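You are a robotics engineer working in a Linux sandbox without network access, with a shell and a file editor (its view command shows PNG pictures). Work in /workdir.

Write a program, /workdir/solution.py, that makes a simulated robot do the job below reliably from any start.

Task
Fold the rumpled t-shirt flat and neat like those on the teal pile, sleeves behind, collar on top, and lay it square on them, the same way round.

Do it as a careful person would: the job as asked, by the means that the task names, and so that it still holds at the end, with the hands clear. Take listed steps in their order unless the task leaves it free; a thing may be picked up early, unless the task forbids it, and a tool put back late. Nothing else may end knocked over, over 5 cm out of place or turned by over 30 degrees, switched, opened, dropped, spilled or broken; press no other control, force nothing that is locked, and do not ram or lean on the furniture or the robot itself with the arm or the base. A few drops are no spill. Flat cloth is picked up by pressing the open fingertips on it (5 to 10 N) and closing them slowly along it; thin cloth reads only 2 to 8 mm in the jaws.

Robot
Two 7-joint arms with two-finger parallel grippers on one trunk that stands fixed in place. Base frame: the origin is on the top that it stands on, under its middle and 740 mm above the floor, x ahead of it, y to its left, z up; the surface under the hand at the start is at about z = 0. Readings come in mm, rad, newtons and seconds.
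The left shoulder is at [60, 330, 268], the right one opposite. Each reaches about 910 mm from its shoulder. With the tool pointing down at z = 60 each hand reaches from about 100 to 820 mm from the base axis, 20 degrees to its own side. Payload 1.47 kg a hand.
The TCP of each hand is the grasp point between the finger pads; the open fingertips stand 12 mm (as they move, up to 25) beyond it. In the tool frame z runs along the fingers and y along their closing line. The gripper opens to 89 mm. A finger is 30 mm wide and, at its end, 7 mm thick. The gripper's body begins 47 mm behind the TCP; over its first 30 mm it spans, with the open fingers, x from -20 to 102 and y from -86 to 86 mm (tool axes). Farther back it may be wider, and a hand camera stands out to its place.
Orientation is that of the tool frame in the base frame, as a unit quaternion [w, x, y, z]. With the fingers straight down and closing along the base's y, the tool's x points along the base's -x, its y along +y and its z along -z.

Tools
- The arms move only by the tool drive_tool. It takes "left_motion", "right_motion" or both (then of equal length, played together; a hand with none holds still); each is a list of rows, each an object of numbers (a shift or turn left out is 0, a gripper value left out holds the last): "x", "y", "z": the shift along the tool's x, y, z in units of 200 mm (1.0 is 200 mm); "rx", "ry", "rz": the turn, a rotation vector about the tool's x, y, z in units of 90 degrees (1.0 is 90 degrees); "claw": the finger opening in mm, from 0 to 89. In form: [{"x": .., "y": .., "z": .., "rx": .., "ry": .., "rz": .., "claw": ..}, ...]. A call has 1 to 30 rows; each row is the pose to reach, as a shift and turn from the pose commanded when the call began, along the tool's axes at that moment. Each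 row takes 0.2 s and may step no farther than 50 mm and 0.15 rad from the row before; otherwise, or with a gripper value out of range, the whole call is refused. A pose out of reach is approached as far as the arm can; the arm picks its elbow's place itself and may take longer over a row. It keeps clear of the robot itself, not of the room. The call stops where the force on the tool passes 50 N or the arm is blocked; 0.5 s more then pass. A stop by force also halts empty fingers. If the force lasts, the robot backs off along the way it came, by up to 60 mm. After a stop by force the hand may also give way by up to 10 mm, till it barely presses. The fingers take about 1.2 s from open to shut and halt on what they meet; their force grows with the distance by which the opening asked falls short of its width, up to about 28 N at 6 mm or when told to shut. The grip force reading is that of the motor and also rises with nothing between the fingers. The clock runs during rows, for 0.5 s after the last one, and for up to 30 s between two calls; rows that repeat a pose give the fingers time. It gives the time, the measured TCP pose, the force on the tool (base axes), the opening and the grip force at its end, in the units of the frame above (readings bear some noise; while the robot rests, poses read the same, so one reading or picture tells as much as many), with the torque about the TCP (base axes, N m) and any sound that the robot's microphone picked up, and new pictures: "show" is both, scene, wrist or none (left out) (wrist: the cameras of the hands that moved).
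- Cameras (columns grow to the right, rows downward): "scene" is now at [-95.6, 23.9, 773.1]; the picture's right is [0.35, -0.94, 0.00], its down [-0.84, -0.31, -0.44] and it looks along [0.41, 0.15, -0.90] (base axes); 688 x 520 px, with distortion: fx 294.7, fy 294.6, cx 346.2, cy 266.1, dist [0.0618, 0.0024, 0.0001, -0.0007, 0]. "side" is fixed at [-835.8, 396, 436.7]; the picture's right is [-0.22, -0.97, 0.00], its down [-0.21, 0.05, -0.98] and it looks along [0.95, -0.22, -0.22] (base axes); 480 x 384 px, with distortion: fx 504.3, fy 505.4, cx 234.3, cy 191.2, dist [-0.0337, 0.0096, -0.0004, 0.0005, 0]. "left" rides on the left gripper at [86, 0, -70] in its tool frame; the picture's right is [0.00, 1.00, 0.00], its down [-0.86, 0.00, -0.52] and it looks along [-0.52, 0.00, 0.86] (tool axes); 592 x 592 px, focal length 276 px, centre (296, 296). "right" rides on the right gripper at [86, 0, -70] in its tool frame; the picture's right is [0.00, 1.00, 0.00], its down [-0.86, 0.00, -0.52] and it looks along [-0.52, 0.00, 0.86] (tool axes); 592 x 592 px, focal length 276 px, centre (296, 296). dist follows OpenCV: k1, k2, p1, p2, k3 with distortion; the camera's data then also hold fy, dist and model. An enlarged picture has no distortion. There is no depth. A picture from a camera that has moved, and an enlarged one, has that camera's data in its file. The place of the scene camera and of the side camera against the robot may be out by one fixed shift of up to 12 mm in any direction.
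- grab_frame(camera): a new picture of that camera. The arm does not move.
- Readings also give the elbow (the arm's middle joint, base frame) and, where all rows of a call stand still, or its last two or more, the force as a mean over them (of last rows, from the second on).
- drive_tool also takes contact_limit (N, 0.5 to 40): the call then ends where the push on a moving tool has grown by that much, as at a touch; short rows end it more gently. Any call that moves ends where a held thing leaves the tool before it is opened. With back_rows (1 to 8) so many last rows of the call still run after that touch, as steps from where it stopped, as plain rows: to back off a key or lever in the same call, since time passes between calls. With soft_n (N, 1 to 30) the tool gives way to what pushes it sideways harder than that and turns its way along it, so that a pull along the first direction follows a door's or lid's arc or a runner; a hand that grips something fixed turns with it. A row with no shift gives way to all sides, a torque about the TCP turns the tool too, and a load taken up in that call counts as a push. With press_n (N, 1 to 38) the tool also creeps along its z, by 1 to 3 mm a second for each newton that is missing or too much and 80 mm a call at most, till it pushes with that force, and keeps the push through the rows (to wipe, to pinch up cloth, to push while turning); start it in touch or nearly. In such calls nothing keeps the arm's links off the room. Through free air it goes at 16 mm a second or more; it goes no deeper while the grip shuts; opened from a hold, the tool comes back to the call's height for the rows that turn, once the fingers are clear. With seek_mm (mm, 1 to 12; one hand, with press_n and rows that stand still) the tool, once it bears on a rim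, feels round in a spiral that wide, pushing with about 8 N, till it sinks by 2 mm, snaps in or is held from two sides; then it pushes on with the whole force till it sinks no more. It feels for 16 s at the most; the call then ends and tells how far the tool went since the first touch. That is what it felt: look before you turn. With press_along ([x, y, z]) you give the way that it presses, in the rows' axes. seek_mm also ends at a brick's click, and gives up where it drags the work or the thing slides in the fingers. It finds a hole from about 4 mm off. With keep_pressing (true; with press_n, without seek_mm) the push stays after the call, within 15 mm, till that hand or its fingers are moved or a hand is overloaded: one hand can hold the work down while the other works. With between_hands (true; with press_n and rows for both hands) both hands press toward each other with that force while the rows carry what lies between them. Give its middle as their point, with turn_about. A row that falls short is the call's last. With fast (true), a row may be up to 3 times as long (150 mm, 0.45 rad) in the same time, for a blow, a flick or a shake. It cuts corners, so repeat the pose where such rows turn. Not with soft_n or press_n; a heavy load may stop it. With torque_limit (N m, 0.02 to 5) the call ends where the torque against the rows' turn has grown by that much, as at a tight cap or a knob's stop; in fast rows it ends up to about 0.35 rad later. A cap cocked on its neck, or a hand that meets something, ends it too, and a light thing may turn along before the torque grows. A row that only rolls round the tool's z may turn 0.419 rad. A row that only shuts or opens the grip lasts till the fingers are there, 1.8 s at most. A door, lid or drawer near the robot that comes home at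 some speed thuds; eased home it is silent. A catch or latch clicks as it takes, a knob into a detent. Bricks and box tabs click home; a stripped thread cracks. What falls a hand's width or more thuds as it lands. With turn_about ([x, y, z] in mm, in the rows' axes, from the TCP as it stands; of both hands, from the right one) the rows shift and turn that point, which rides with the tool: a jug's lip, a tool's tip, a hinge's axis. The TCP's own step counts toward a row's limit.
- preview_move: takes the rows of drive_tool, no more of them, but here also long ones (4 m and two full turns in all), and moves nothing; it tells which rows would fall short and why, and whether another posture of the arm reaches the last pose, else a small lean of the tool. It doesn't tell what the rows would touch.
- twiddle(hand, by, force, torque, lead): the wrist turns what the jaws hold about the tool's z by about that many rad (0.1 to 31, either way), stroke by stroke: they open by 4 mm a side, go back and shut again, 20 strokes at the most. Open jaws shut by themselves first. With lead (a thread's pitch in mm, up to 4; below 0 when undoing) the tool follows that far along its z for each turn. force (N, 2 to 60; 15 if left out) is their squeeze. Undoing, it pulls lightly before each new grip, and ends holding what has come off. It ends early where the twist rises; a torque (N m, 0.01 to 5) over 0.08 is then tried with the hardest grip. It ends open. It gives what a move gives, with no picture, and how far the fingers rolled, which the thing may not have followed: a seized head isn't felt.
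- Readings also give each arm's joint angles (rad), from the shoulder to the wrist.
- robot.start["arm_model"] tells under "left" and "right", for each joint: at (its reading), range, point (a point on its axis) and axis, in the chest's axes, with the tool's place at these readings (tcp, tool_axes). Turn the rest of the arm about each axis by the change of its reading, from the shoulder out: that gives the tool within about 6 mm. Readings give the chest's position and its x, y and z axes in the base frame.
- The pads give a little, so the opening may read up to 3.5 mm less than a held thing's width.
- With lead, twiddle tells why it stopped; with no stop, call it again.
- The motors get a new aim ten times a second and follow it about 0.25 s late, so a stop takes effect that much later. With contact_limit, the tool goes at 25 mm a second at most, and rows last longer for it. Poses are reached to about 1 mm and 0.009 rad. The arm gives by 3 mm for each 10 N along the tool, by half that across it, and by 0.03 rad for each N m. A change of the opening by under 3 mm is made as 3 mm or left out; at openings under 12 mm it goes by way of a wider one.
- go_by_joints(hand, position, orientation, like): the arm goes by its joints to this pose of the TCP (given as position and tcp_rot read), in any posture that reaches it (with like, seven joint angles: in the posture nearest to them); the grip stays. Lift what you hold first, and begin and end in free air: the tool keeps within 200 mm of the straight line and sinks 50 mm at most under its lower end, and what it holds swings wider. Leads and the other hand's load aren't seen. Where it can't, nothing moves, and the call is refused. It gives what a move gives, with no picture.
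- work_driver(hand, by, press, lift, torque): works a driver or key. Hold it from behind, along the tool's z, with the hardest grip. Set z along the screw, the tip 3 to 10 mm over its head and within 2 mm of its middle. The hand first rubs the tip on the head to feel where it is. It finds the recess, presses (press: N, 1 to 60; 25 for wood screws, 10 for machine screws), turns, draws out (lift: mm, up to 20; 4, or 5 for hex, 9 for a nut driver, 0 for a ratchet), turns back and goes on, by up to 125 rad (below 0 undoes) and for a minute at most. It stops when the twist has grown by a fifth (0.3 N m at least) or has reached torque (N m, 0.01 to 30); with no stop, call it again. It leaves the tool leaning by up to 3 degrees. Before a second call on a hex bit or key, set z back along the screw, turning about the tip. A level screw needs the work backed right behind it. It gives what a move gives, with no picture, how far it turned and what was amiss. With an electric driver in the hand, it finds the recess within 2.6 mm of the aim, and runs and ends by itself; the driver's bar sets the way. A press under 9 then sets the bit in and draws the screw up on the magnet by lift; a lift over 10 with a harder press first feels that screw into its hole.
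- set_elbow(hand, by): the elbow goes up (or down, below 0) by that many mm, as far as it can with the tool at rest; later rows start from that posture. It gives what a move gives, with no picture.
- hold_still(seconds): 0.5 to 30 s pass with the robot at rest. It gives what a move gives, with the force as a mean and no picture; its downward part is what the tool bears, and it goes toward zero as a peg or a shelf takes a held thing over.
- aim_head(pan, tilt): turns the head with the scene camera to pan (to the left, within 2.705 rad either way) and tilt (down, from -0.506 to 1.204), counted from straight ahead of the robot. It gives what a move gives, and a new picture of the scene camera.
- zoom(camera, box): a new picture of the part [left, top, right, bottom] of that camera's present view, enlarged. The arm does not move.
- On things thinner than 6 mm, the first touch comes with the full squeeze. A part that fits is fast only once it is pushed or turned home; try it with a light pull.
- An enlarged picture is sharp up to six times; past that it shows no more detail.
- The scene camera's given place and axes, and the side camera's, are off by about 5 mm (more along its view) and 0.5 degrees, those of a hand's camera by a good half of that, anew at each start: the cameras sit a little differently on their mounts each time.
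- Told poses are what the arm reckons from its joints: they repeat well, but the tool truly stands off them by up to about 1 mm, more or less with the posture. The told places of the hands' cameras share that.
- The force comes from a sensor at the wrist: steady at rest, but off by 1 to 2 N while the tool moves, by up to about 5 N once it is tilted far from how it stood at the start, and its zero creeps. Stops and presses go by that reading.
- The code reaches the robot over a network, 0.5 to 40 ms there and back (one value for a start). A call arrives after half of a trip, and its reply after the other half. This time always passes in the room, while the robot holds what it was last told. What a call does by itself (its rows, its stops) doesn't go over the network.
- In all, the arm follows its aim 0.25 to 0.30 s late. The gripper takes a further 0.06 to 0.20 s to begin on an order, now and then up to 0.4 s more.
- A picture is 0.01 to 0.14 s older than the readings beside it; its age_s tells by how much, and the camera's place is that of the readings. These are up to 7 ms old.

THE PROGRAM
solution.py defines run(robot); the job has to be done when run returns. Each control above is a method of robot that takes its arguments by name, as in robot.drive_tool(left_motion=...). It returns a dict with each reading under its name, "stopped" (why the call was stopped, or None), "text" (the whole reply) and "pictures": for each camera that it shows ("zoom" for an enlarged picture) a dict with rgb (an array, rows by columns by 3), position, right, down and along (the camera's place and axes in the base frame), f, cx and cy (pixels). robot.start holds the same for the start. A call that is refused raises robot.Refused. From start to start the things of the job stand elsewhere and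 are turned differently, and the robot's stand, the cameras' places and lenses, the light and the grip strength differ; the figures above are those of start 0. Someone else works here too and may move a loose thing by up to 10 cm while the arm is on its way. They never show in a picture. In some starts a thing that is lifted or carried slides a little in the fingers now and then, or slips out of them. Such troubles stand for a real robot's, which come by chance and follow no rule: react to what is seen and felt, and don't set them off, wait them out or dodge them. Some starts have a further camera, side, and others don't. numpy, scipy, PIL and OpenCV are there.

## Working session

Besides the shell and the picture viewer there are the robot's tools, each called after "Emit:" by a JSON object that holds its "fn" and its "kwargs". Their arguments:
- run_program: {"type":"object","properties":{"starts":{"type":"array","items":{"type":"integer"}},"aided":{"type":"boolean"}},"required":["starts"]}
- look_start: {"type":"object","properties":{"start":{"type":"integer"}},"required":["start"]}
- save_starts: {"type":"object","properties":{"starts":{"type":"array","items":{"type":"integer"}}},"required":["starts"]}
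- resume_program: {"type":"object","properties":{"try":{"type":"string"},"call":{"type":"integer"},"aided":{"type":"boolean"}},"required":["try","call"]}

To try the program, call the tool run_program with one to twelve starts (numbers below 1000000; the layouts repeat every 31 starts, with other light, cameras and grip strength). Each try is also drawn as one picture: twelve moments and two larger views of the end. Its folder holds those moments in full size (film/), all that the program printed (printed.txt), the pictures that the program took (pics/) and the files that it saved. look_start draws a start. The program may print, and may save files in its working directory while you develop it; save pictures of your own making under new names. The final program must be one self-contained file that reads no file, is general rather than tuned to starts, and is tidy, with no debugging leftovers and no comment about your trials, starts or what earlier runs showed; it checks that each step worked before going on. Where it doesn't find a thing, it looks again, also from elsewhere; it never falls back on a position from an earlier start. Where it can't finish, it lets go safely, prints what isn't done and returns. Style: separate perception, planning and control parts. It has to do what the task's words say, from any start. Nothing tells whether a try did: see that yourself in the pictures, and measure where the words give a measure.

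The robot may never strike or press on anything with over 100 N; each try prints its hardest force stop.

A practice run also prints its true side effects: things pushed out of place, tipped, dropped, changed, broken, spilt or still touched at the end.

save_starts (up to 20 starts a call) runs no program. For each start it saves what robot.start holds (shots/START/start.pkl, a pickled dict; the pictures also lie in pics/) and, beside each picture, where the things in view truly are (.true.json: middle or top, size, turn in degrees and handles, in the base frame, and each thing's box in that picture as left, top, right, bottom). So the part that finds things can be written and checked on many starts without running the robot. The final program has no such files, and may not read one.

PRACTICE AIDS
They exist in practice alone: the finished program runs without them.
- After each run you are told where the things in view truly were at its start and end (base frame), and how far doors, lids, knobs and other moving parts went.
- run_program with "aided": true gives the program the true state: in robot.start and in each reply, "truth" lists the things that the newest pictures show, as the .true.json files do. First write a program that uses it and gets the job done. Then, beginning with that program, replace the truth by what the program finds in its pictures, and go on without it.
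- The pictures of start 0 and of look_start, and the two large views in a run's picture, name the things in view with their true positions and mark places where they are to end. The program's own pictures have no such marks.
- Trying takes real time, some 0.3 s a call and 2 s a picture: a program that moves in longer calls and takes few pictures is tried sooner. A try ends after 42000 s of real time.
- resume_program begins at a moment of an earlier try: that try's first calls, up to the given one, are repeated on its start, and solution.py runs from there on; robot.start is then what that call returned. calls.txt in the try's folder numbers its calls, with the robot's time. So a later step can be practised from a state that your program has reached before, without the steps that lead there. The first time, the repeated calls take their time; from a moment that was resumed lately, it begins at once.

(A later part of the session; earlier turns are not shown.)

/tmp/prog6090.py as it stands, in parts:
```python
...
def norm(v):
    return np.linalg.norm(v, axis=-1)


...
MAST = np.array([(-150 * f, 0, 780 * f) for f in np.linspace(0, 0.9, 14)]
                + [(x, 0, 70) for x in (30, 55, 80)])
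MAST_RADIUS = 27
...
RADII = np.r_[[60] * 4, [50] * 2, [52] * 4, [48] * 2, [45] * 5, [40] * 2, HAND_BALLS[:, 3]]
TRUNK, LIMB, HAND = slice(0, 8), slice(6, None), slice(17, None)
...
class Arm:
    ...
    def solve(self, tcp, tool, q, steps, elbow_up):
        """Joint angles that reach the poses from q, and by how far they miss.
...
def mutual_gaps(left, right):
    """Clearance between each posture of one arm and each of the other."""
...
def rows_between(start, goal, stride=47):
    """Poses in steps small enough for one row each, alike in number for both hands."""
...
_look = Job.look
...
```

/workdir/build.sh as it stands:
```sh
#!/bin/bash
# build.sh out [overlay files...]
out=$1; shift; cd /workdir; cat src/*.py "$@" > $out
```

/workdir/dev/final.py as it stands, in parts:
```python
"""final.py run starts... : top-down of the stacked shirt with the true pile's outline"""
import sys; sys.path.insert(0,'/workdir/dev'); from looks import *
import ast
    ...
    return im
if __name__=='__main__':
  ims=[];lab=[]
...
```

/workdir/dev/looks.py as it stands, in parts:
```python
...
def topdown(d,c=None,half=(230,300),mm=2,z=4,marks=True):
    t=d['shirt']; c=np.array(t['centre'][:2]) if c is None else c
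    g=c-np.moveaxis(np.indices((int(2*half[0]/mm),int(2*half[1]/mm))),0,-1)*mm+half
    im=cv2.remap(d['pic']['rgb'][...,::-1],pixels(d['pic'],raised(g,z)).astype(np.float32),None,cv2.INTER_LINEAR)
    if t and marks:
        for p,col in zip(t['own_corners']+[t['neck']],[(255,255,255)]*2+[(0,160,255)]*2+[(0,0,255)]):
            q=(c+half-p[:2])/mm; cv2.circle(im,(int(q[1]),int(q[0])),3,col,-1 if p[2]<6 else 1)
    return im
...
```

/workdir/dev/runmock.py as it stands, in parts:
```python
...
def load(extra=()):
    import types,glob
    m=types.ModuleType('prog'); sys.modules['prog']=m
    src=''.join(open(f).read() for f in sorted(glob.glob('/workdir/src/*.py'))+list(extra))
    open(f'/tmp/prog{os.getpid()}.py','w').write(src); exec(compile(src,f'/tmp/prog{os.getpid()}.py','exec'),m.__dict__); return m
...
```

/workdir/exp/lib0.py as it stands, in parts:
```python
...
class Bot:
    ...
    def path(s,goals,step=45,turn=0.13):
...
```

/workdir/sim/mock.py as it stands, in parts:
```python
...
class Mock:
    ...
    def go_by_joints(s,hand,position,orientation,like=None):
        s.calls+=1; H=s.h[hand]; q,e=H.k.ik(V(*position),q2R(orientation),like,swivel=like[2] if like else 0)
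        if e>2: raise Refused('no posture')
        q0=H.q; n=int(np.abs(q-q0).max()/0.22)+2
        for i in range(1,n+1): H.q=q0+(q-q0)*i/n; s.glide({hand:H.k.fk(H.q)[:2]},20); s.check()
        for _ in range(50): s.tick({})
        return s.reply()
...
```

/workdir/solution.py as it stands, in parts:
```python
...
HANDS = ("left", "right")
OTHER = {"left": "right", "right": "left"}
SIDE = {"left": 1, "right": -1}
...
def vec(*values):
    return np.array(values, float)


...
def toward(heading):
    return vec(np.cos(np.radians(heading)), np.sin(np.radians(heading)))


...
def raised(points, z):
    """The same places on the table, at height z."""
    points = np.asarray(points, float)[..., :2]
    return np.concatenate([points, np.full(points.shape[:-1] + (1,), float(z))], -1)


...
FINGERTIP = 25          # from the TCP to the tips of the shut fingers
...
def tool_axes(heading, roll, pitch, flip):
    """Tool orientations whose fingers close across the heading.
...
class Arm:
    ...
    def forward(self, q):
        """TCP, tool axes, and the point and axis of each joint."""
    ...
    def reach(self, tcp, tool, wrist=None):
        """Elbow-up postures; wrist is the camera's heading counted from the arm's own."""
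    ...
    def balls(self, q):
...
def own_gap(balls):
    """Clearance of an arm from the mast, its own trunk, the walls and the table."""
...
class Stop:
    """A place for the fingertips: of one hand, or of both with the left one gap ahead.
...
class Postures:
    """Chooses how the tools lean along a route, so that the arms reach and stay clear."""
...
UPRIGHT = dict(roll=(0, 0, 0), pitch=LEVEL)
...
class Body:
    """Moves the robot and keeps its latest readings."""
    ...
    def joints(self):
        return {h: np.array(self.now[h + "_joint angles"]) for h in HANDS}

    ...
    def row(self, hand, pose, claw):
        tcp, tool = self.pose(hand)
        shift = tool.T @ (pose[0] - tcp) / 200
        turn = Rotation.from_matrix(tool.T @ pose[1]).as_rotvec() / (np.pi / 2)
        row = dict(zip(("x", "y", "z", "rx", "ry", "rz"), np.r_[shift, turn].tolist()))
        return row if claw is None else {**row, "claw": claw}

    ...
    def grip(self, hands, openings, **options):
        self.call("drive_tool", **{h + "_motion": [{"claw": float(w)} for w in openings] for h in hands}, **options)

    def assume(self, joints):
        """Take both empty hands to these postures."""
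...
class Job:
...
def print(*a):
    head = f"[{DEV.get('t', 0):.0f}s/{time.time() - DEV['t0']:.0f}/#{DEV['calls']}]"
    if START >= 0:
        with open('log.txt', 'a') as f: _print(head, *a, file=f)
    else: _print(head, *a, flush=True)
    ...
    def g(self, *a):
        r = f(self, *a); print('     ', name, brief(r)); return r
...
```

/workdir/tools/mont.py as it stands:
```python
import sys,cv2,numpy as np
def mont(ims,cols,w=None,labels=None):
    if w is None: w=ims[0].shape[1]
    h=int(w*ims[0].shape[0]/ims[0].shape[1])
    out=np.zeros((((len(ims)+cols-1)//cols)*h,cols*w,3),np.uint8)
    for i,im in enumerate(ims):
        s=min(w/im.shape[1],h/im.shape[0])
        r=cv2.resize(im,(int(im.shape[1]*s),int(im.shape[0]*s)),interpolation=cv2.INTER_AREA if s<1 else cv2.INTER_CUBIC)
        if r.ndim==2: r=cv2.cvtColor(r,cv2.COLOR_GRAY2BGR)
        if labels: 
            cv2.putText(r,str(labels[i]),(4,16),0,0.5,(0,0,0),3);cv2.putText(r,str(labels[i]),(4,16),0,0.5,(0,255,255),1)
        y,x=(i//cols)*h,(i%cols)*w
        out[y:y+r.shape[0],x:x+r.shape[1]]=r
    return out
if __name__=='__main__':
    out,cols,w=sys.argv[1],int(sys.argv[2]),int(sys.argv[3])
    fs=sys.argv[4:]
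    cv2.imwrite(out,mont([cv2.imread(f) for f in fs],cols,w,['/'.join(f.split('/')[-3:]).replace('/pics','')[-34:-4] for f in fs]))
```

View /workdir/runs/011_start2/film.png

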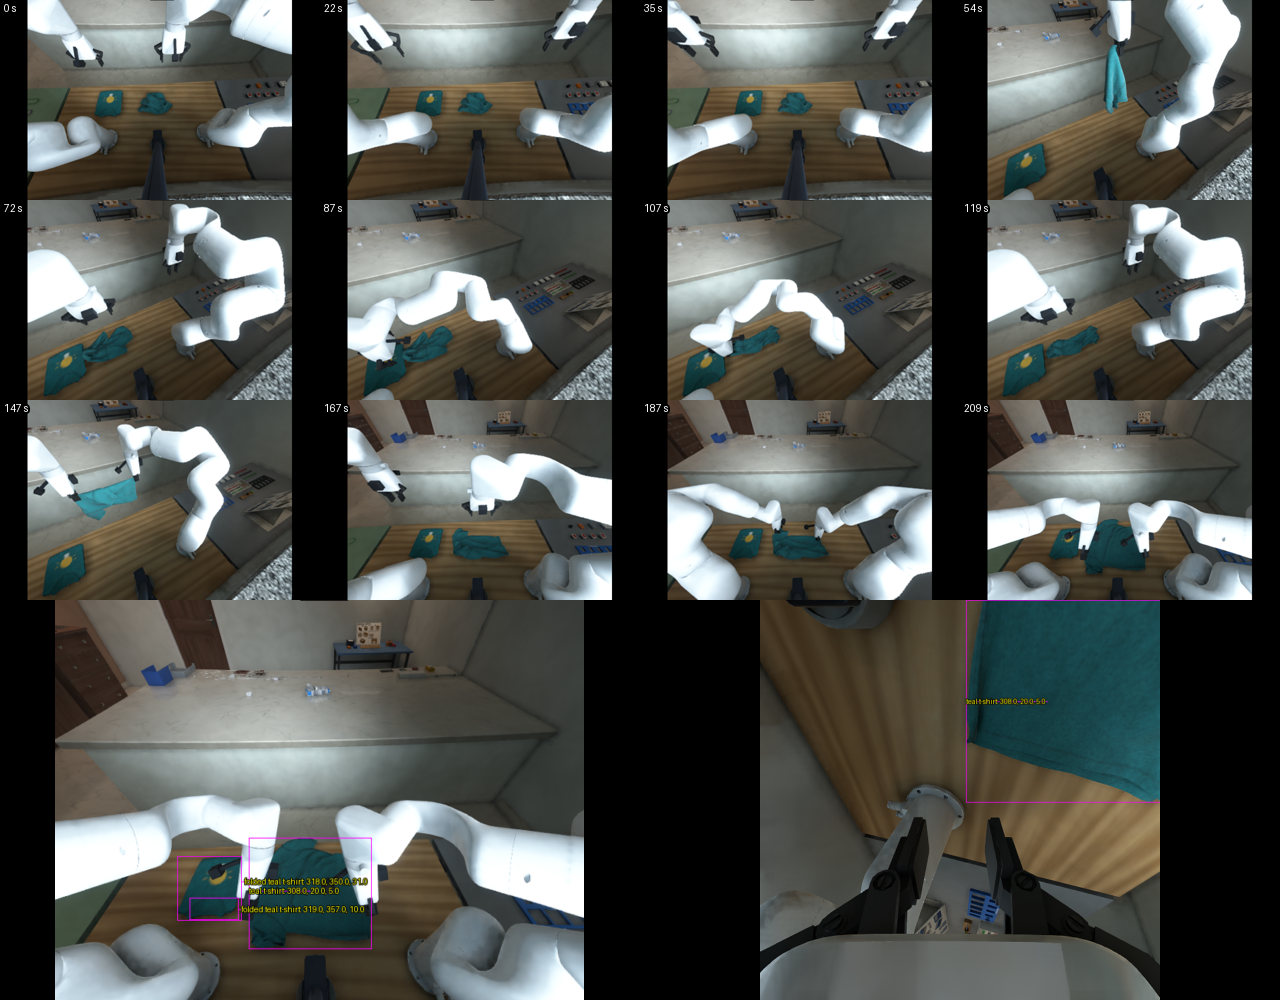

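```bash
cd /workdir; cat > dev/x12.py <<'EOF'


# ---- experiment 12: how near the robot lets the arms come to itself
import os, pickle, time
def run(robot):
    S = int(os.path.basename(os.getcwd()).split('start')[1].split('_')[0]); rng = np.random.default_rng(S)
    P = Postures(robot.start); B = Body(robot, P); out = []; t0 = time.time()
    B.assume(P.rest)
    claw = (0, 40, 89)[S % 3]
    B.grip(HANDS, [claw])
    def pose(tip, heading, roll, pitch, flip=0):
        tool = tool_axes(heading, roll, pitch, flip); return np.array(tip) - FINGERTIP * tool[:, 2], tool
    def goto(hand, q):
        tcp, tool = (a[0] for a in P.arms[hand].forward(q[None])[:2])
        try:
            r = robot.go_by_joints(hand=hand, position=tcp.tolist(), like=q.tolist(), orientation=np.roll(Rotation.from_matrix(tool).as_quat(), 1).tolist()); B.now.update(r); return 'ok ' + str(r['stopped'])
        except robot.Refused as e: return str(e)
    def preview(goals, tag):
        try: text = robot.preview_move(**{h + '_motion': [B.row(h, g[h], None) for g in goals] for h in goals[0]})['text']
        except robot.Refused as e: text = 'REFUSED ' + str(e)
        out.append(dict(tag=tag, goals=goals, joints=B.joints(), text=text, claw=claw)); pickle.dump(out, open('cal.pkl', 'wb'))
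    if S < 6:      # one hand toward a column or the mast
        for n in range(6):
            hand = HANDS[n % 2]; s = SIDE[hand]; B.assume({hand: P.rest[hand], OTHER[hand]: P.aside[OTHER[hand]]})
            for k in range(16):
                kind = ('own', 'own', 'other', 'mast')[k % 4]
                base = dict(own=vec(60, 330 * s), other=vec(60, -330 * s), mast=vec(30, 0))[kind]
                b = rng.uniform(-80, 60) * s if kind == 'own' else rng.uniform(-20, 50) * s
                z = rng.choice([10, 10, 80, 180, 300]); ori = (rng.choice([0, 90, -90, rng.uniform(-130, 130)]), rng.choice([0, 0, 30, -30]), rng.choice([0, 0, 24, -24]))
                preview([{hand: pose(raised(base + toward(b) * d, z), *ori)} for d in np.arange(290, 50, -8)], kind)
    elif S < 9:    # hands toward each other
        for k in range(22):
            heading = rng.choice([0, 30, 60, 90, 120, 150, 180]); c = vec(rng.uniform(250, 380), rng.uniform(-200, 200), rng.choice([150, 150, 380]))
            plan = P.plan([Stop(c, heading, 230, **UPRIGHT), Stop(c, heading, 134, **UPRIGHT)], HANDS, P.rest)
            if not plan: continue
            try: B.assume(plan.first)
            except Mishap as e: print(e); continue
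            last = plan.legs[-1][-1]; u = np.r_[toward(heading), 0]
            preview(plan.legs[-1] + [{h: (last[h][0] - SIDE[h] * u * d, last[h][1]) for h in HANDS} for d in np.arange(2.5, 68, 2.5)], 'pair')
    else:          # go_by_joints near the own column
        for k in range(14):
            hand = HANDS[k % 2]; s = SIDE[hand]; b = rng.uniform(-70, 40) * s; ori = (rng.choice([90, -90]), rng.choice([0, 30, -30]), 0)
            for d in (260, 220, 195, 170, 150, 130, 110):
                tcp, tool = pose(raised(vec(60, 330 * s) + toward(b) * d, 180), *ori); q, miss = P.arms[hand].reach(tcp[None], tool[None])
                if miss[0] > 1 or own_gap(P.arms[hand].balls(q))[0] < 0: break
                j = B.joints(); r = goto(hand, q[0]); out.append(dict(tag='goto', hand=hand, joints=j, goal=q[0], text=r, after=B.joints(), claw=claw))
                if not r.startswith('ok'): break
            j = B.joints(); r = goto(hand, P.rest[hand]); out.append(dict(tag='back', hand=hand, joints=j, goal=P.rest[hand], text=r, after=B.joints(), claw=claw))
            pickle.dump(out, open('cal.pkl', 'wb'))
            if time.time() - t0 > 600: break
    print(len(out), time.time() - t0, out[0]['text'][:600])
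EOF
./build.sh solution.py dev/x12.py; python -c "import ast;ast.parse(open('solution.py').read())"
```

```text
(no output)
```

Emit:
{"fn": "run_program", "kwargs": {"starts": [0,1,2,3,4,5,6,7,8,9,10,11]}}

```text
start 0: the program ran to its end; ended at 36 s after 112 calls; force stops 0; side effects: none; picture: runs/012_start0/film.png
truly, at the start (base frame, mm): teal t-shirt middle [209.0, 155.0, 26.0], its own corners (two of the hem, then the upper outer ends) [[226.0, 147.0, 1.0], [194.0, 206.0, 1.0], [173.0, 243.0, 5.0], [273.0, 79.0, 1.0]], the middle of its top edge [212.0, 270.0, 1.0], 24% lying open; folded teal t-shirt middle [239.0, -53.0, 31.0], turned -84.0 degrees; folded teal t-shirt middle [241.0, -58.0, 10.0], turned -87.0 degrees
truly, at the end (base frame, mm): teal t-shirt middle [209.0, 155.0, 26.0], its own corners (two of the hem, then the upper outer ends) [[226.0, 147.0, 1.0], [194.0, 206.0, 1.0], [173.0, 243.0, 5.0], [273.0, 79.0, 1.0]], the middle of its top edge [212.0, 270.0, 1.0], 24% lying open
96 265.17047357559204 left hand would fall short: row 21, 22, 23, 24, 25, 26, 27, 28, 29, 30 (row 21: joint 2, 4 at its end (1 is at the shoulder); short by 5.0 mm and 0.0 rad; no clear posture reaches the last pose from here)

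start 1: the program ran to its end; ended at 42 s after 113 calls; force stops 0; side effects: none; picture: runs/012_start1/film.png
truly, at the start (base frame, mm): teal t-shirt middle [169.0, -30.0, 26.0], its own corners (two of the hem, then the upper outer ends) [[183.0, -43.0, 1.0], [172.0, 23.0, 1.0], [165.0, 64.0, 5.0], [204.0, -122.0, 1.0]], the middle of its top edge [210.0, 77.0, 1.0], 24% lying open; folded teal t-shirt middle [290.0, -231.0, 31.0], turned -88.0 degrees; folded teal t-shirt middle [289.0, -239.0, 10.0], turned -91.0 degrees
truly, at the end (base frame, mm): teal t-shirt middle [169.0, -30.0, 26.0], its own corners (two of the hem, then the upper outer ends) [[183.0, -43.0, 1.0], [172.0, 23.0, 1.0], [165.0, 64.0, 5.0], [204.0, -122.0, 1.0]], the middle of its top edge [210.0, 77.0, 1.0], 24% lying open; folded teal t-shirt middle [290.0, -231.0, 31.0], turned -88.0 degrees; folded teal t-shirt middle [289.0, -239.0, 10.0], turned -91.0 degrees
96 255.02594566345215 left hand would fall short: row 26, 27, 28, 29, 30 (row 26: the arm would meet the robot's body; short by 9.0 mm and 0.0 rad; no clear posture reaches the last pose from here)

start 2: the program ran to its end; ended at 36 s after 110 calls; force stops 0; side effects: none; picture: runs/012_start2/film.png
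truly, at the start (base frame, mm): teal t-shirt middle [298.0, 14.0, 26.0], its own corners (two of the hem, then the upper outer ends) [[284.0, 27.0, 1.0], [293.0, -39.0, 1.0], [299.0, -81.0, 5.0], [266.0, 107.0, 1.0]], the middle of its top edge [253.0, -92.0, 1.0], 24% lying open; folded teal t-shirt middle [318.0, 348.0, 31.0], turned 90.0 degrees; folded teal t-shirt middle [319.0, 357.0, 10.0], turned 88.0 degrees
truly, at the end (base frame, mm): teal t-shirt middle [298.0, 14.0, 26.0], its own corners (two of the hem, then the upper outer ends) [[284.0, 27.0, 1.0], [293.0, -39.0, 1.0], [299.0, -81.0, 5.0], [266.0, 107.0, 1.0]], the middle of its top edge [253.0, -92.0, 1.0], 24% lying open; folded teal t-shirt middle [318.0, 348.0, 31.0], turned 90.0 degrees
96 244.15612173080444 left hand would fall short: row 16, 17, 18, 19, 20, 21, 22, 23, 24, 25, 26, 27, 28, 29, 30 (row 16: joint 4, 7 at its end (1 is at the shoulder); short by 8.0 mm and 0.017 rad; no clear posture reaches the last pose from here)

start 3: the program ran to its end; ended at 39 s after 111 calls; force stops 0; side effects: none; picture: runs/012_start3/film.png
truly, at the start (base frame, mm): teal t-shirt middle [175.0, -67.0, 26.0], its own corners (two of the hem, then the upper outer ends) [[161.0, -54.0, 1.0], [169.0, -120.0, 1.0], [175.0, -162.0, 5.0], [144.0, 26.0, 1.0]], the middle of its top edge [129.0, -173.0, 1.0], 24% lying open; folded teal t-shirt middle [270.0, 149.0, 31.0], turned 98.0 degrees; folded teal t-shirt middle [268.0, 152.0, 10.0], turned 95.0 degrees
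truly, at the end (base frame, mm): teal t-shirt middle [175.0, -67.0, 26.0], its own corners (two of the hem, then the upper outer ends) [[161.0, -54.0, 1.0], [169.0, -120.0, 1.0], [175.0, -162.0, 5.0], [144.0, 26.0, 1.0]], the middle of its top edge [129.0, -173.0, 1.0], 24% lying open
96 266.3653304576874 left hand would fall short: row 19, 20, 21, 22, 23, 24, 25, 26, 27, 28, 29, 30 (row 19: joint 2, 4 at its end (1 is at the shoulder); short by 3.0 mm and 0.0 rad; no clear posture reaches the last pose from here)

start 4: the program ran to its end; ended at 35 s after 110 calls; force stops 0; side effects: none; picture: runs/012_start4/film.png
truly, at the start (base frame, mm): teal t-shirt middle [231.0, -17.0, 26.0], its own corners (two of the hem, then the upper outer ends) [[213.0, -13.0, 1.0], [255.0, -65.0, 1.0], [282.0, -97.0, 5.0], [155.0, 46.0, 1.0]], the middle of its top edge [249.0, -131.0, 1.0], 24% lying open; folded teal t-shirt middle [285.0, 296.0, 31.0], turned 84.0 degrees; folded teal t-shirt middle [287.0, 309.0, 10.0], turned 82.0 degrees
truly, at the end (base frame, mm): teal t-shirt middle [231.0, -17.0, 26.0], its own corners (two of the hem, then the upper outer ends) [[213.0, -13.0, 1.0], [255.0, -65.0, 1.0], [282.0, -97.0, 5.0], [155.0, 46.0, 1.0]], the middle of its top edge [249.0, -131.0, 1.0], 24% lying open
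96 238.52174639701843 left hand would fall short: row 28, 29, 30 (row 28: the arm would meet the robot's body; short by 6.0 mm and 0.0 rad; no clear posture reaches the last pose from here)

start 5: the program ran to its end; ended at 32 s after 111 calls; force stops 0; side effects: none; picture: runs/012_start5/film.png
truly, at the start (base frame, mm): teal t-shirt middle [285.0, -142.0, 26.0], its own corners (two of the hem, then the upper outer ends) [[269.0, -131.0, 1.0], [288.0, -195.0, 1.0], [301.0, -235.0, 5.0], [239.0, -54.0, 1.0]], the middle of its top edge [257.0, -253.0, 1.0], 24% lying open; folded teal t-shirt middle [205.0, 143.0, 31.0], turned 77.0 degrees; folded teal t-shirt middle [209.0, 153.0, 10.0], turned 75.0 degrees
truly, at the end (base frame, mm): teal t-shirt middle [285.0, -142.0, 26.0], its own corners (two of the hem, then the upper outer ends) [[269.0, -131.0, 1.0], [288.0, -195.0, 1.0], [301.0, -235.0, 5.0], [239.0, -54.0, 1.0]], the middle of its top edge [257.0, -253.0, 1.0], 24% lying open
96 236.05458617210388 left hand would fall short: row 12, 13, 14, 15, 16, 17, 18, 19, 20, 21, 22, 23, 24, 25, 26, 27, 28, 29, 30 (row 12: the arm would meet the robot's body; short by 6.0 mm and 0.0 rad; no clear posture reaches the last pose from here)

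start 6: the program ran to its end; ended at 151 s after 77 calls; force stops 0; side effects: none; picture: runs/012_start6/film.png
truly, at the start (base frame, mm): teal t-shirt middle [296.0, -199.0, 26.0], its own corners (two of the hem, then the upper outer ends) [[277.0, -195.0, 1.0], [319.0, -247.0, 1.0], [345.0, -280.0, 5.0], [220.0, -135.0, 1.0]], the middle of its top edge [312.0, -313.0, 1.0], 24% lying open; folded teal t-shirt middle [206.0, 101.0, 31.0], turned 111.0 degrees; folded teal t-shirt middle [204.0, 107.0, 10.0], turned 108.0 degrees
truly, at the end (base frame, mm): teal t-shirt middle [296.0, -199.0, 26.0], its own corners (two of the hem, then the upper outer ends) [[277.0, -195.0, 1.0], [319.0, -247.0, 1.0], [345.0, -280.0, 5.0], [220.0, -135.0, 1.0]], the middle of its top edge [312.0, -313.0, 1.0], 24% lying open; folded teal t-shirt middle [206.0, 101.0, 31.0], turned 111.0 degrees; folded teal t-shirt middle [204.0, 107.0, 10.0], turned 108.0 degrees
21 516.6816754341125 every row is in reach

start 7: the program ran to its end; ended at 173 s after 88 calls; force stops 0; side effects: none; picture: runs/012_start7/film.png
truly, at the start (base frame, mm): teal t-shirt middle [213.0, 123.0, 26.0], its own corners (two of the hem, then the upper outer ends) [[230.0, 115.0, 1.0], [203.0, 176.0, 1.0], [185.0, 214.0, 5.0], [271.0, 43.0, 1.0]], the middle of its top edge [226.0, 237.0, 1.0], 24% lying open; folded teal t-shirt middle [268.0, -238.0, 31.0], turned -71.0 degrees; folded teal t-shirt middle [271.0, -243.0, 10.0], turned -74.0 degrees
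truly, at the end (base frame, mm): teal t-shirt middle [213.0, 123.0, 26.0], its own corners (two of the hem, then the upper outer ends) [[230.0, 115.0, 1.0], [203.0, 176.0, 1.0], [185.0, 214.0, 5.0], [271.0, 43.0, 1.0]], the middle of its top edge [226.0, 237.0, 1.0], 24% lying open; folded teal t-shirt middle [268.0, -238.0, 31.0], turned -71.0 degrees; folded teal t-shirt middle [271.0, -243.0, 10.0], turned -74.0 degrees
21 523.7923066616058 every row is in reach

start 8: the program ran to its end; ended at 151 s after 80 calls; force stops 0; side effects: none; picture: runs/012_start8/film.png
truly, at the start (base frame, mm): teal t-shirt middle [344.0, -280.0, 26.0], its own corners (two of the hem, then the upper outer ends) [[326.0, -275.0, 1.0], [365.0, -329.0, 1.0], [391.0, -362.0, 5.0], [271.0, -214.0, 1.0]], the middle of its top edge [356.0, -394.0, 1.0], 24% lying open; folded teal t-shirt middle [229.0, 81.0, 31.0], turned 65.0 degrees; folded teal t-shirt middle [236.0, 83.0, 10.0], turned 63.0 degrees
truly, at the end (base frame, mm): teal t-shirt middle [344.0, -280.0, 26.0], its own corners (two of the hem, then the upper outer ends) [[326.0, -275.0, 1.0], [365.0, -329.0, 1.0], [391.0, -362.0, 5.0], [271.0, -214.0, 1.0]], the middle of its top edge [356.0, -394.0, 1.0], 24% lying open; folded teal t-shirt middle [229.0, 81.0, 31.0], turned 65.0 degrees; folded teal t-shirt middle [236.0, 83.0, 10.0], turned 63.0 degrees
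go_by_joints was refused: it found no way there; nothing moved
21 462.80254888534546 every row is in reach

start 9: the program ran to its end; ended at 115 s after 67 calls; force stops 0; side effects: none; picture: runs/012_start9/film.png
truly, at the start (base frame, mm): teal t-shirt middle [317.0, -289.0, 26.0], its own corners (two of the hem, then the upper outer ends) [[300.0, -283.0, 1.0], [335.0, -340.0, 1.0], [357.0, -375.0, 5.0], [250.0, -217.0, 1.0]], the middle of its top edge [320.0, -404.0, 1.0], 24% lying open; folded teal t-shirt middle [202.0, 82.0, 31.0], turned 84.0 degrees; folded teal t-shirt middle [204.0, 96.0, 10.0], turned 81.0 degrees
truly, at the end (base frame, mm): teal t-shirt middle [317.0, -289.0, 26.0], its own corners (two of the hem, then the upper outer ends) [[300.0, -283.0, 1.0], [335.0, -340.0, 1.0], [357.0, -375.0, 5.0], [250.0, -217.0, 1.0]], the middle of its top edge [320.0, -404.0, 1.0], 24% lying open
63 384.5723958015442 ok None

start 10: the program ran to its end; ended at 76 s after 53 calls; force stops 0; side effects: none; picture: runs/012_start10/film.png
truly, at the start (base frame, mm): teal t-shirt middle [306.0, -203.0, 26.0], its own corners (two of the hem, then the upper outer ends) [[287.0, -199.0, 1.0], [329.0, -251.0, 1.0], [355.0, -284.0, 5.0], [230.0, -139.0, 1.0]], the middle of its top edge [322.0, -317.0, 1.0], 24% lying open; folded teal t-shirt middle [185.0, 136.0, 31.0], turned 93.0 degrees; folded teal t-shirt middle [185.0, 144.0, 10.0], turned 90.0 degrees
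truly, at the end (base frame, mm): teal t-shirt middle [306.0, -203.0, 26.0], its own corners (two of the hem, then the upper outer ends) [[287.0, -199.0, 1.0], [329.0, -251.0, 1.0], [355.0, -284.0, 5.0], [230.0, -139.0, 1.0]], the middle of its top edge [322.0, -317.0, 1.0], 24% lying open
49 230.4010877609253 ok None

start 11: the program ran to its end; ended at 74 s after 51 calls; force stops 0; side effects: none; picture: runs/012_start11/film.png
truly, at the start (base frame, mm): teal t-shirt middle [319.0, 130.0, 26.0], its own corners (two of the hem, then the upper outer ends) [[302.0, 140.0, 1.0], [326.0, 77.0, 1.0], [341.0, 38.0, 5.0], [266.0, 214.0, 1.0]], the middle of its top edge [300.0, 17.0, 1.0], 24% lying open; folded teal t-shirt middle [195.0, 499.0, 31.0], turned 84.0 degrees; folded teal t-shirt middle [197.0, 512.0, 10.0], turned 82.0 degrees
truly, at the end (base frame, mm): teal t-shirt middle [319.0, 130.0, 26.0], its own corners (two of the hem, then the upper outer ends) [[302.0, 140.0, 1.0], [326.0, 77.0, 1.0], [341.0, 38.0, 5.0], [266.0, 214.0, 1.0]], the middle of its top edge [300.0, 17.0, 1.0], 24% lying open; folded teal t-shirt middle [195.0, 499.0, 31.0], turned 84.0 degrees
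47 222.78003096580505 ok None
```

```bash
cd /workdir; cat > dev/cal1.py <<'EOF'
import sys,re; sys.path.insert(0,'/workdir/dev'); from plan1 import *
from collections import Counter
def trace(rec):
    """joint angles at every previewed row, by the planner's model"""
    J=dict(rec['joints']); hands=list(rec['goals'][0]); now={h:[a[0] for a in PS.arms[h].forward(J[h][None])[:2]] for h in hands}; out=[]
    for g in rec['goals']:
        for row in rows_between(now,g):
            for h in hands: J[h]=PS.arms[h].solve(row[h][0][None],row[h][1][None],J[h][None],4,False)[0][0]
        now=g; out.append(dict(J))
    return out
def recs(ss):
    for s in ss: yield from pickle.load(open(f'/workdir/runs/012_start{s}/cal.pkl','rb'))
if __name__=='__main__':
    print(Counter((r['tag'],re.sub(r'[\d.]+','',(re.findall(r'\(row \d+: ([^;]*)',r['text']) or [r['text'][:40]])[0])) for r in recs(range(9))))
    for r in recs(range(6,9)):
        T=trace(r); g=[mutual_gaps(PS.arms['left'].balls(j['left'][None]),PS.arms['right'].balls(j['right'][None]))[0,0] for j in T]
        m=re.findall(r'\(row (\d+): ([^;]*)',r['text']); k=min([int(a) for a,b in m],default=0)
        print(r['claw'],k,[b for a,b in m][:1],np.round([g[0],g[k-1],g[-1]]))
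    for r in recs(range(9,12)):
        A=PS.arms[r['hand']]
        if not r['text'].startswith('ok None') or np.abs(r['after'][r['hand']]-r['goal']).max()>0.1: print(r['tag'],r['claw'],r['text'][:30],own_gap(A.balls(np.array([r['joints'][r['hand']],r['goal']]))).round(),r['joints'][r['hand']].round(2),r['goal'].round(2),np.abs(r['after'][r['hand']]-r['goal']).max().round(2))
    print([round(own_gap(PS.arms[r['hand']].balls(r['goal'][None]))[0]) for r in recs(range(9,12)) if r['tag']=='goto' and r['text'].startswith('ok None')])
    print(PS.arms['left'].limits)
EOF
python dev/cal1.py
```

```text
Counter({('own', "the arm would meet the robot's body"): 195, ('mast', 'every row is in reach'): 100, ('other', 'the arm would meet the other arm'): 80, ('pair', 'every row is in reach'): 63, ('own', 'joint ,  at its end ( is at the shoulder)'): 45, ('other', 'the arm is stretched'): 39, ('mast', "the arm would meet the robot's body"): 37, ('own', 'joint  at its end ( is at the shoulder)'): 35, ('other', "the arm would meet the robot's body"): 24, ('own', 'every row is in reach'): 12, ('mast', 'joint ,  at its end ( is at the shoulder)'): 4, ('mast', 'joint  at its end ( is at the shoulder)'): 2, ('mast', 'the arm would meet the other arm'): 1, ('own', 'joint , ,  at its end ( is at the shoulder)'): 1, ('other', 'joint  at its end ( is at the shoulder)'): 1})
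0 0 [] [ 63. -41. -41.]
0 0 [] [ 62. -41. -41.]
0 0 [] [ 48. -58. -58.]
0 0 [] [ 36. -57. -57.]
0 0 [] [ 31. -48. -48.]
0 0 [] [ 62. -41. -41.]
0 0 [] [ 63. -41. -41.]
0 0 [] [ 62. -41. -41.]
0 0 [] [ 62. -41. -41.]
0 0 [] [ 62. -41. -41.]
0 0 [] [ 62. -41. -41.]
0 0 [] [ 62. -41. -41.]
0 0 [] [ 36. -57. -57.]
0 0 [] [ 48. -58. -58.]
0 0 [] [ 48. -58. -58.]
0 0 [] [ 62. -41. -41.]
0 0 [] [ 48. -58. -58.]
0 0 [] [ 36. -57. -57.]
0 0 [] [ 62. -41. -41.]
0 0 [] [ 62. -41. -41.]
0 0 [] [ 62. -41. -41.]
40 0 [] [ 62. -41. -41.]
40 0 [] [ 20. -57. -57.]
40 0 [] [ 62. -41. -41.]
40 0 [] [ 62. -41. -41.]
40 0 [] [ 62. -41. -41.]
40 0 [] [ 63. -41. -41.]
40 0 [] [ 62. -41. -41.]
40 0 [] [ 62. -41. -41.]
40 0 [] [ 62. -41. -41.]
40 0 [] [ 62. -41. -41.]
40 0 [] [ 62. -41. -41.]
40 0 [] [ 36. -57. -57.]
40 0 [] [ 36. -57. -57.]
40 0 [] [ 62. -41. -41.]
40 0 [] [ 62. -41. -41.]
40 0 [] [ 62. -41. -41.]
40 0 [] [ 48. -58. -58.]
40 0 [] [ 36. -57. -57.]
40 0 [] [ 62. -41. -41.]
40 0 [] [ 62. -41. -41.]
40 0 [] [ 62. -41. -41.]
89 0 [] [ 62. -41. -41.]
89 0 [] [ 62. -41. -41.]
89 0 [] [ 48. -58. -58.]
89 0 [] [ 36. -57. -57.]
89 0 [] [ 62. -41. -41.]
89 0 [] [ 62. -41. -41.]
89 0 [] [ 63. -41. -41.]
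89 0 [] [ 63. -41. -41.]
89 0 [] [ 62. -41. -41.]
89 0 [] [ 62. -41. -41.]
89 0 [] [ 63. -41. -41.]
89 0 [] [ 62. -41. -41.]
89 0 [] [ 63. -41. -41.]
89 0 [] [ 62. -41. -41.]
89 0 [] [ 63. -41. -41.]
89 0 [] [ 63. -41. -41.]
89 0 [] [ 62. -41. -41.]
89 0 [] [ 53. -43. -43.]
89 0 [] [ 62. -41. -41.]
89 0 [] [ 31. -48. -48.]
89 0 [] [ 36. -57. -57.]
goto 0 it found no way there; nothing [24. 10.] [ 2.05 -1.28  0.05  2.99 -0.41  1.69  0.49] [ 2.24 -1.34  0.    2.98 -0.42  1.82  0.63] 0.19
goto 0 it found no way there; nothing [39. 13.] [ 1.8  -0.95  0.01  2.89 -0.51  1.36 -2.76] [ 1.91 -1.06  0.    2.93 -0.49  1.48 -2.71] 0.11
goto 0 ok stopped (right hand): the a [60. 16.] [-0.2  -0.46 -0.01  1.96 -0.    1.65 -0.21] [-1.06 -1.17 -0.    3.04  0.52  1.06 -2.84] 0.22
goto 0 ok stopped (right hand): the a [60. 15.] [-0.2  -0.46 -0.01  1.96 -0.    1.65 -0.21] [-1.07 -1.16 -0.    3.04  0.53  1.06 -2.86] 0.38
goto 40 it found no way there; nothing [21.  3.] [ 1.8  -1.4   0.04  3.04 -0.47  1.63  0.24] [ 2.01 -1.46  0.    3.03 -0.48  1.78  0.39] 0.2
goto 40 ok stopped (right hand): the a [59.  7.] [-0.2  -0.47 -0.01  1.96 -0.01  1.64 -0.21] [ 1.02 -1.2   0.    3.05 -0.51  1.05 -0.35] 0.52
goto 40 ok stopped (right hand): the a [-18.  36.] [ 0.5  -0.88  0.01  2.6  -0.29  1.3  -0.3 ] [ 1.2  -1.46  0.    3.11 -0.5   1.32 -0.29] 0.7
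goto 40 ok stopped (right hand): the a [59. 22.] [-0.2  -0.47 -0.01  1.96 -0.    1.64 -0.21] [ 1.08 -1.16  0.    3.03 -0.53  1.07  2.86] 1.25
goto 40 ok stopped (right hand): the a [-18.  30.] [ 0.53 -0.88  0.04  2.61 -0.28  1.28  1.61] [ 1.26 -1.41  0.    3.09 -0.51  1.33  2.92] 1.23
back 40 ok stopped (right hand): the a [ 1. 60.] [ 1.4  -1.57  0.02  3.11 -0.5   1.51  2.98] [-0.21 -0.46  0.    1.96 -0.    1.65 -0.21] 2.34
goto 89 it found no way there; nothing [24.  5.] [ 1.82 -1.37  0.04  3.03 -0.47  1.62  0.26] [ 2.02 -1.44  0.    3.03 -0.48  1.78  0.4 ] 0.2
goto 89 it found no way there; nothing [3. 3.] [ 1.01 -1.22  0.06  2.92  0.05  1.44  2.59] [ 1.09 -1.33 -0.    2.94  0.    1.53  2.66] 0.11
back 89 ok stopped (right hand): the a [ 3. 60.] [ 1.01 -1.22  0.06  2.92  0.05  1.44  2.59] [-0.22 -0.46 -0.    1.96  0.    1.65 -0.22] 2.35
goto 89 it found no way there; nothing [22.  4.] [ 1.8  -1.39  0.04  3.04 -0.47  1.62  0.24] [ 2.01 -1.45  0.    3.03 -0.48  1.78  0.39] 0.21
[6, 129, 95, 70, 45, 25, 5, 132, 94, 69, 44, 24, 4, 128, 90, 66, 42, 22, 2, 72, 84, 61, 39, 23, 62, 38, 123, 87, 63, 39, 20, 0, 122, 86, 63, 39, 19, 23, 30, 127, 90, 66, 41, 22, 2, 13, 2, 129, 91, 66, 42, 22, 2, 129, 91, 67, 42, 22, 2, 131, 94, 69, 44, 24, 4, 104, 72, 51, 29, 10, 99, 69, 44, 20, 1, 102, 70, 45, 22, 60, 41, 30, 20, 126, 89, 65, 40, 21, 1, 100, 69, 45, 21, 130, 94, 69, 44, 24, 4, 16, 117, 83, 60, 37, 17]
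[[-3.05433  3.05433]
 [-2.02458  2.05949]
 [-3.05433  3.05433]
 [-0.05236  3.15905]
 [-3.05433  3.05433]
 [-1.65806  3.10669]
 [-3.05433  3.05433]]
```

```bash
cd /workdir; cat > dev/cal2.py <<'EOF'
import sys; sys.path.insert(0,'/workdir/dev'); from cal1 import *
D=[]
for r in recs(range(6)):
    m=re.findall(r'\(row (\d+): ([^;]*)',r['text']); k=int(m[0][0]) if m else 31; why=m[0][1] if m else 'free'
    if k<2: continue
    T=trace(r); h=list(r['goals'][0])[0]; Q=np.array([j[h] for j in T]); A=PS.arms[h]
    tcp=A.forward(Q)[0]; err=norm(tcp-np.array([g[h][0] for g in r['goals']]))
    D.append(dict(tag=r['tag'],claw=r['claw'],k=k,why=why,Q=Q,h=h,err=err,other=r['joints'][OTHER[h]]))
pickle.dump(D,open('/tmp/cal.pkl','wb'))
for tag in('own','mast','other'):
  for claw in(0,40,89):
    for w in ("body","other arm"):
        out=[]
        for d in D:
            if d['tag']==tag and d['claw']==claw and w in d['why'] and d['err'][d['k']-1]<3:
                b=PS.arms[d['h']].balls(d['Q'][d['k']-1][None]); o=PS.arms[OTHER[d['h']]].balls(d['other'][None])
                mast=(norm(b[:,LIMB,None]-MAST)-RADII[LIMB,None]-MAST_RADIUS)[0]; tr=(norm(b[:,HAND,None]-b[:,None,TRUNK])-RADII[HAND,None]-RADII[TRUNK])[0]
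                mu=norm(b[0][:,None]-o[0])-RADII[:,None]-RADII
                g=dict(own=tr,mast=mast,other=mu)[tag] if w=='body' else mu
                i=np.unravel_index(g.argmin(),g.shape); out.append((int(min(g.min(),mast.min())),int(i[0]),int(i[1])))
        if out: print(tag,claw,w,sorted(out))
EOF
python dev/cal2.py; grep -h "blocked" -r runs/012_start*/printed.txt | head; python - <<'EOF'
import pickle
for s in (9,10,11):
    for r in pickle.load(open(f'/workdir/runs/012_start{s}/cal.pkl','rb')):
        if 'stopped' in r['text']: print(s,r['text'][:150], r['after'][r['hand']].round(2))
EOF
```

```text
own 0 body [(-13, 8, 4), (-11, 8, 5), (-5, 12, 3), (-3, 11, 3), (-1, 6, 5), (0, 11, 4), (0, 13, 4), (2, 11, 4), (2, 12, 3), (2, 12, 3), (4, 11, 3), (4, 12, 0), (5, 13, 5), (6, 12, 3), (8, 12, 2), (9, 11, 0), (9, 12, 3), (10, 13, 0), (10, 13, 1), (10, 13, 2), (10, 13, 5), (11, 13, 0), (12, 12, 3), (12, 13, 4), (13, 13, 5), (14, 11, 0), (14, 11, 3), (16, 12, 0), (16, 13, 5), (17, 13, 0), (17, 13, 4), (18, 13, 5), (19, 12, 0), (19, 13, 5), (21, 10, 4), (21, 10, 5), (25, 10, 5)]
own 40 body [(2, 13, 5), (4, 8, 5), (6, 6, 5), (6, 7, 5), (7, 6, 5), (8, 11, 3), (8, 13, 4), (10, 12, 3), (11, 6, 5), (11, 13, 5), (12, 7, 4), (12, 8, 3), (12, 13, 2), (13, 13, 0), (13, 13, 4), (13, 13, 5), (14, 11, 3), (14, 13, 4), (14, 13, 5), (16, 11, 4), (16, 12, 1), (17, 11, 0), (17, 11, 3), (17, 13, 4), (18, 12, 3), (18, 13, 1), (19, 12, 5), (19, 13, 4), (20, 6, 4), (20, 12, 3), (22, 13, 1), (22, 13, 5), (23, 11, 0), (23, 11, 2), (23, 11, 2), (23, 12, 0), (23, 12, 2), (25, 11, 0), (25, 12, 1), (26, 13, 1), (26, 13, 4), (27, 12, 4), (30, 12, 0), (31, 12, 5), (34, 11, 4), (69, 0, 5)]
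own 89 body [(-16, 8, 5), (0, 11, 4), (2, 13, 4), (4, 8, 2), (5, 8, 1), (5, 13, 4), (6, 10, 5), (6, 13, 5), (9, 13, 5), (10, 7, 4), (10, 11, 3), (10, 13, 1), (11, 13, 5), (12, 6, 4), (13, 8, 1), (15, 6, 5), (15, 12, 4), (16, 11, 2), (17, 10, 5), (17, 12, 3), (18, 12, 4), (20, 6, 5), (20, 7, 5), (21, 13, 4), (21, 13, 5), (23, 11, 0), (23, 12, 2), (24, 13, 5), (25, 11, 3), (26, 11, 1), (27, 12, 1), (27, 13, 5), (28, 11, 4), (29, 6, 5), (29, 12, 4), (29, 13, 4), (30, 11, 0), (30, 12, 0), (30, 12, 3), (32, 11, 3), (34, 12, 4), (35, 13, 5), (36, 11, 3), (36, 11, 5), (38, 12, 0), (38, 12, 4), (42, 11, 0), (46, 12, 0)]
mast 0 body [(-46, 11, 5), (-38, 11, 4), (-38, 12, 9), (-35, 17, 16), (-23, 18, 16), (-21, 17, 16), (-16, 17, 16), (-14, 13, 8), (-13, 23, 16)]
mast 0 other arm [(3, 19, 4)]
mast 40 body [(-31, 23, 15), (-30, 17, 16), (-28, 12, 4), (-28, 22, 15), (-26, 23, 15), (-21, 12, 4), (-20, 10, 5), (-17, 22, 15), (-12, 20, 16), (-7, 22, 15), (-4, 22, 14)]
mast 89 body [(-44, 11, 4), (-42, 8, 6), (-36, 22, 16), (-36, 23, 16), (-34, 22, 16), (-26, 18, 16), (-23, 18, 16), (-23, 22, 16), (-16, 22, 16), (-11, 13, 8), (-11, 22, 16), (-11, 23, 16), (-10, 13, 6), (-10, 22, 15), (-8, 24, 16), (0, 18, 16)]
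other 0 body [(-22, 25, 1), (4, 29, 0), (8, 25, 2), (15, 28, 0), (15, 29, 0), (18, 28, 0), (18, 30, 0), (22, 30, 0), (29, 30, 1)]
other 0 other arm [(-41, 17, 7), (-21, 19, 11), (8, 25, 1), (11, 29, 4), (12, 27, 4), (14, 23, 4), (20, 19, 11), (26, 24, 4), (32, 29, 5), (36, 20, 4), (36, 25, 5), (37, 23, 4), (38, 20, 4), (38, 23, 4), (41, 19, 4), (41, 27, 4), (45, 25, 1), (45, 28, 4), (49, 30, 5), (51, 20, 4), (51, 29, 5), (53, 30, 4), (56, 17, 5), (60, 30, 5)]
other 40 body [(13, 28, 0), (14, 28, 0), (14, 28, 0), (15, 28, 0), (18, 24, 1), (21, 30, 0), (23, 29, 2), (24, 28, 0), (25, 30, 0)]
other 40 other arm [(-50, 20, 5), (-17, 17, 5), (-15, 18, 4), (-1, 19, 11), (11, 20, 4), (16, 27, 1), (21, 17, 5), (25, 21, 4), (27, 18, 10), (28, 18, 4), (28, 24, 5), (29, 17, 5), (36, 19, 4), (37, 25, 4), (44, 27, 5), (45, 19, 5), (45, 19, 5), (45, 23, 4), (49, 17, 11), (51, 27, 5), (58, 29, 4), (61, 17, 11), (64, 17, 11)]
other 89 body [(-33, 25, 1), (27, 28, 0), (30, 29, 0)]
other 89 other arm [(12, 15, 10), (20, 18, 4), (23, 17, 11), (30, 28, 1), (31, 17, 5), (32, 19, 5), (33, 19, 5), (34, 27, 5), (35, 27, 5), (36, 19, 5), (37, 24, 4), (38, 29, 4), (40, 19, 4), (40, 19, 5), (42, 28, 5), (45, 21, 5), (47, 27, 4), (47, 29, 5), (47, 30, 2), (49, 25, 4), (53, 29, 4), (60, 29, 5), (61, 30, 4), (72, 30, 4), (76, 23, 5)]
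9 ok stopped (right hand): the arm was blocked; the commanded pose is now the measured one [-1.06 -1.09  0.08  2.91  0.54  1.17 -2.62]
9 ok stopped (right hand): the arm was blocked; the commanded pose is now the measured one [-0.93 -1.06 -0.03  2.89  0.43  1.13 -2.47]
10 ok stopped (right hand): the arm was blocked; the commanded pose is now the measured one [ 0.5  -0.88  0.01  2.6  -0.29  1.3  -0.3 ]
10 ok stopped (right hand): the arm was blocked; the commanded pose is now the measured one [ 0.5  -0.88  0.01  2.6  -0.29  1.3  -0.3 ]
10 ok stopped (right hand): the arm was blocked; the commanded pose is now the measured one [ 0.53 -0.88  0.04  2.61 -0.28  1.28  1.61]
10 ok stopped (right hand): the arm was blocked; the commanded pose is now the measured one [ 0.64 -0.88 -0.03  2.62 -0.34  1.3   1.69]
10 ok stopped (right hand): the arm was blocked; the commanded pose is now the measured one [ 0.98 -1.27  0.01  2.79 -0.36  1.55  2.13]
11 ok stopped (right hand): the arm was blocked; the commanded pose is now the measured one [ 0.82 -1.09  0.04  2.76  0.04  1.47  2.14]
```

```bash
cd /workdir; ls runs/01[01]_start*/*lay_scene.png | wc -l; python tools/mont.py view/a.png 6 320 $(ls runs/01[01]_start*/*lay_scene.png | head -36)
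```

```text
21
```

View /workdir/view/a.png

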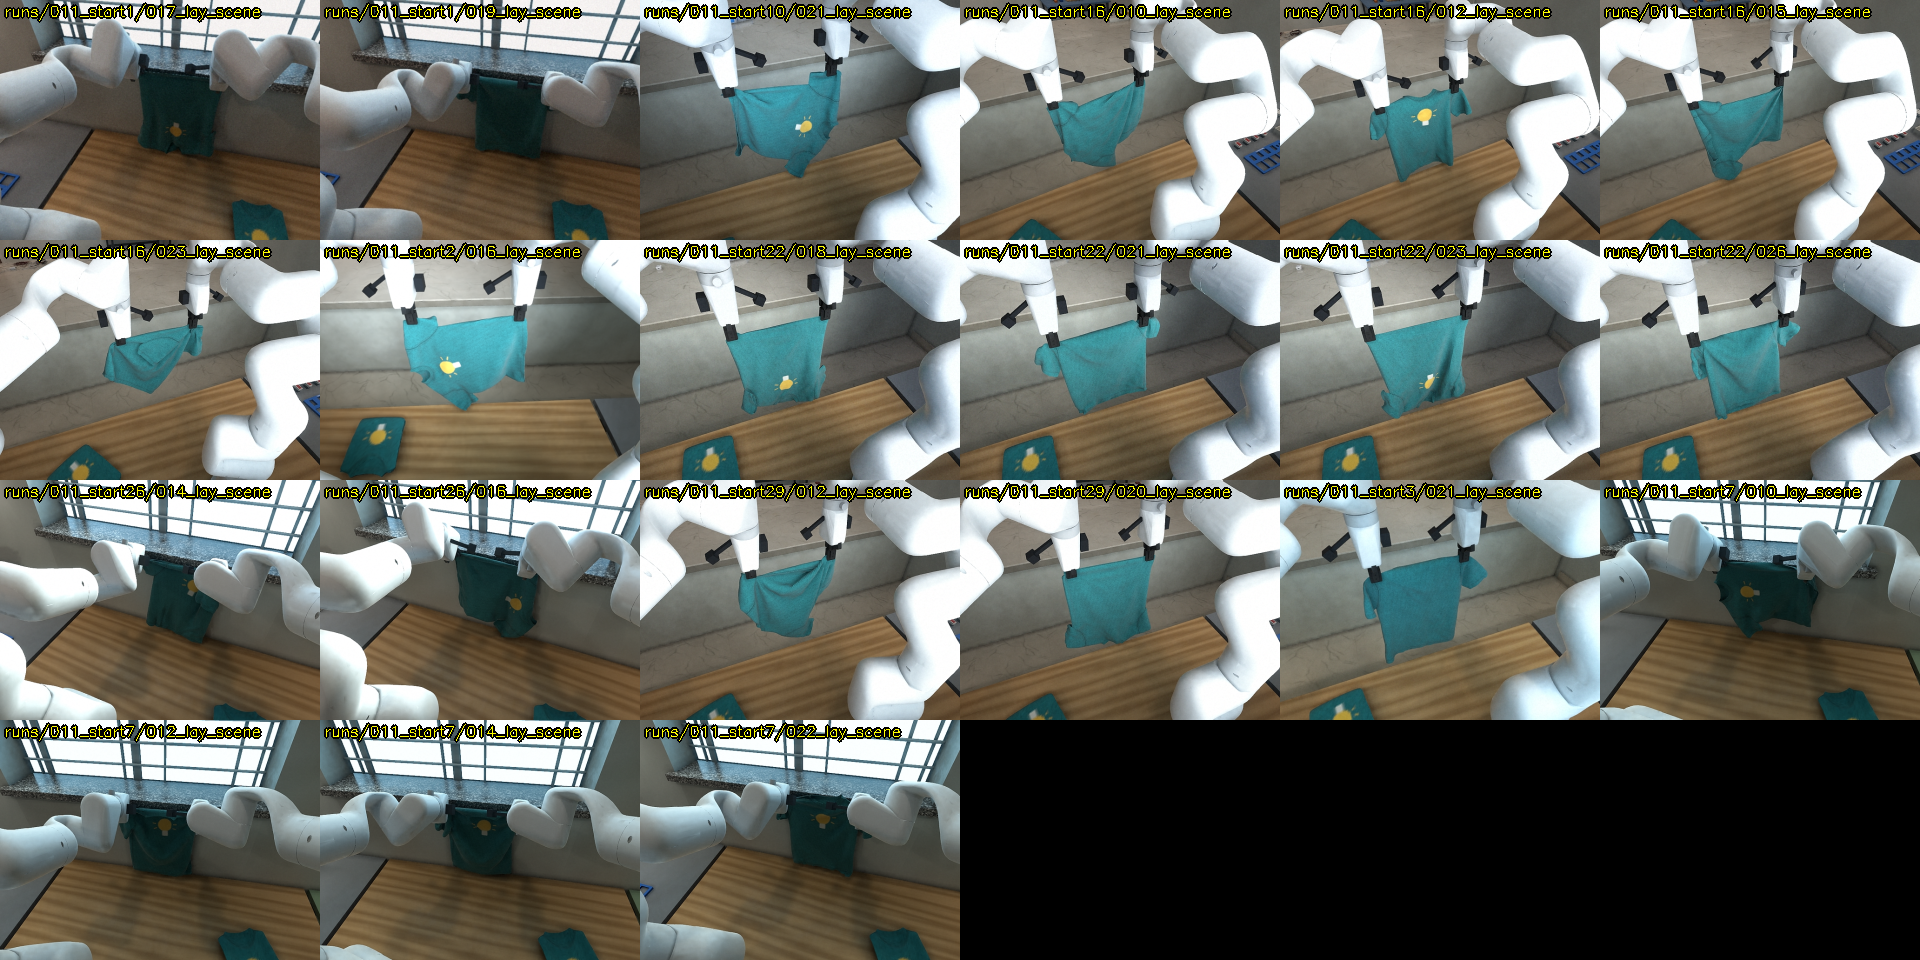

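```bash
cd /workdir; cat > /tmp/v1.py <<'EOF'
import sys; sys.path.insert(0,'/workdir/dev'); from looks import *
ims=[];lab=[]
for f in ['011_start1/018','011_start1/020','011_start1/028','011_start29/022','011_start29/030','011_start3/023']:
    d=load(f'/workdir/runs/{f}_look.png'); im=topdown(d,half=(240,260),mm=0.9)
    c=np.array(d['shirt']['centre'][:2])
    for x in range(100,700,50):
        r=int((c[0]+240-x)/0.9); cv2.line(im,(0,r),(12,r),(0,255,255)); cv2.putText(im,str(x),(14,r+4),0,0.4,(0,255,255))
    ims.append(im); lab.append(f)
cv2.imwrite('/workdir/view/a.png',mont(ims,3,577,lab))
EOF
python /tmp/v1.py
```

```text
(no output)
```

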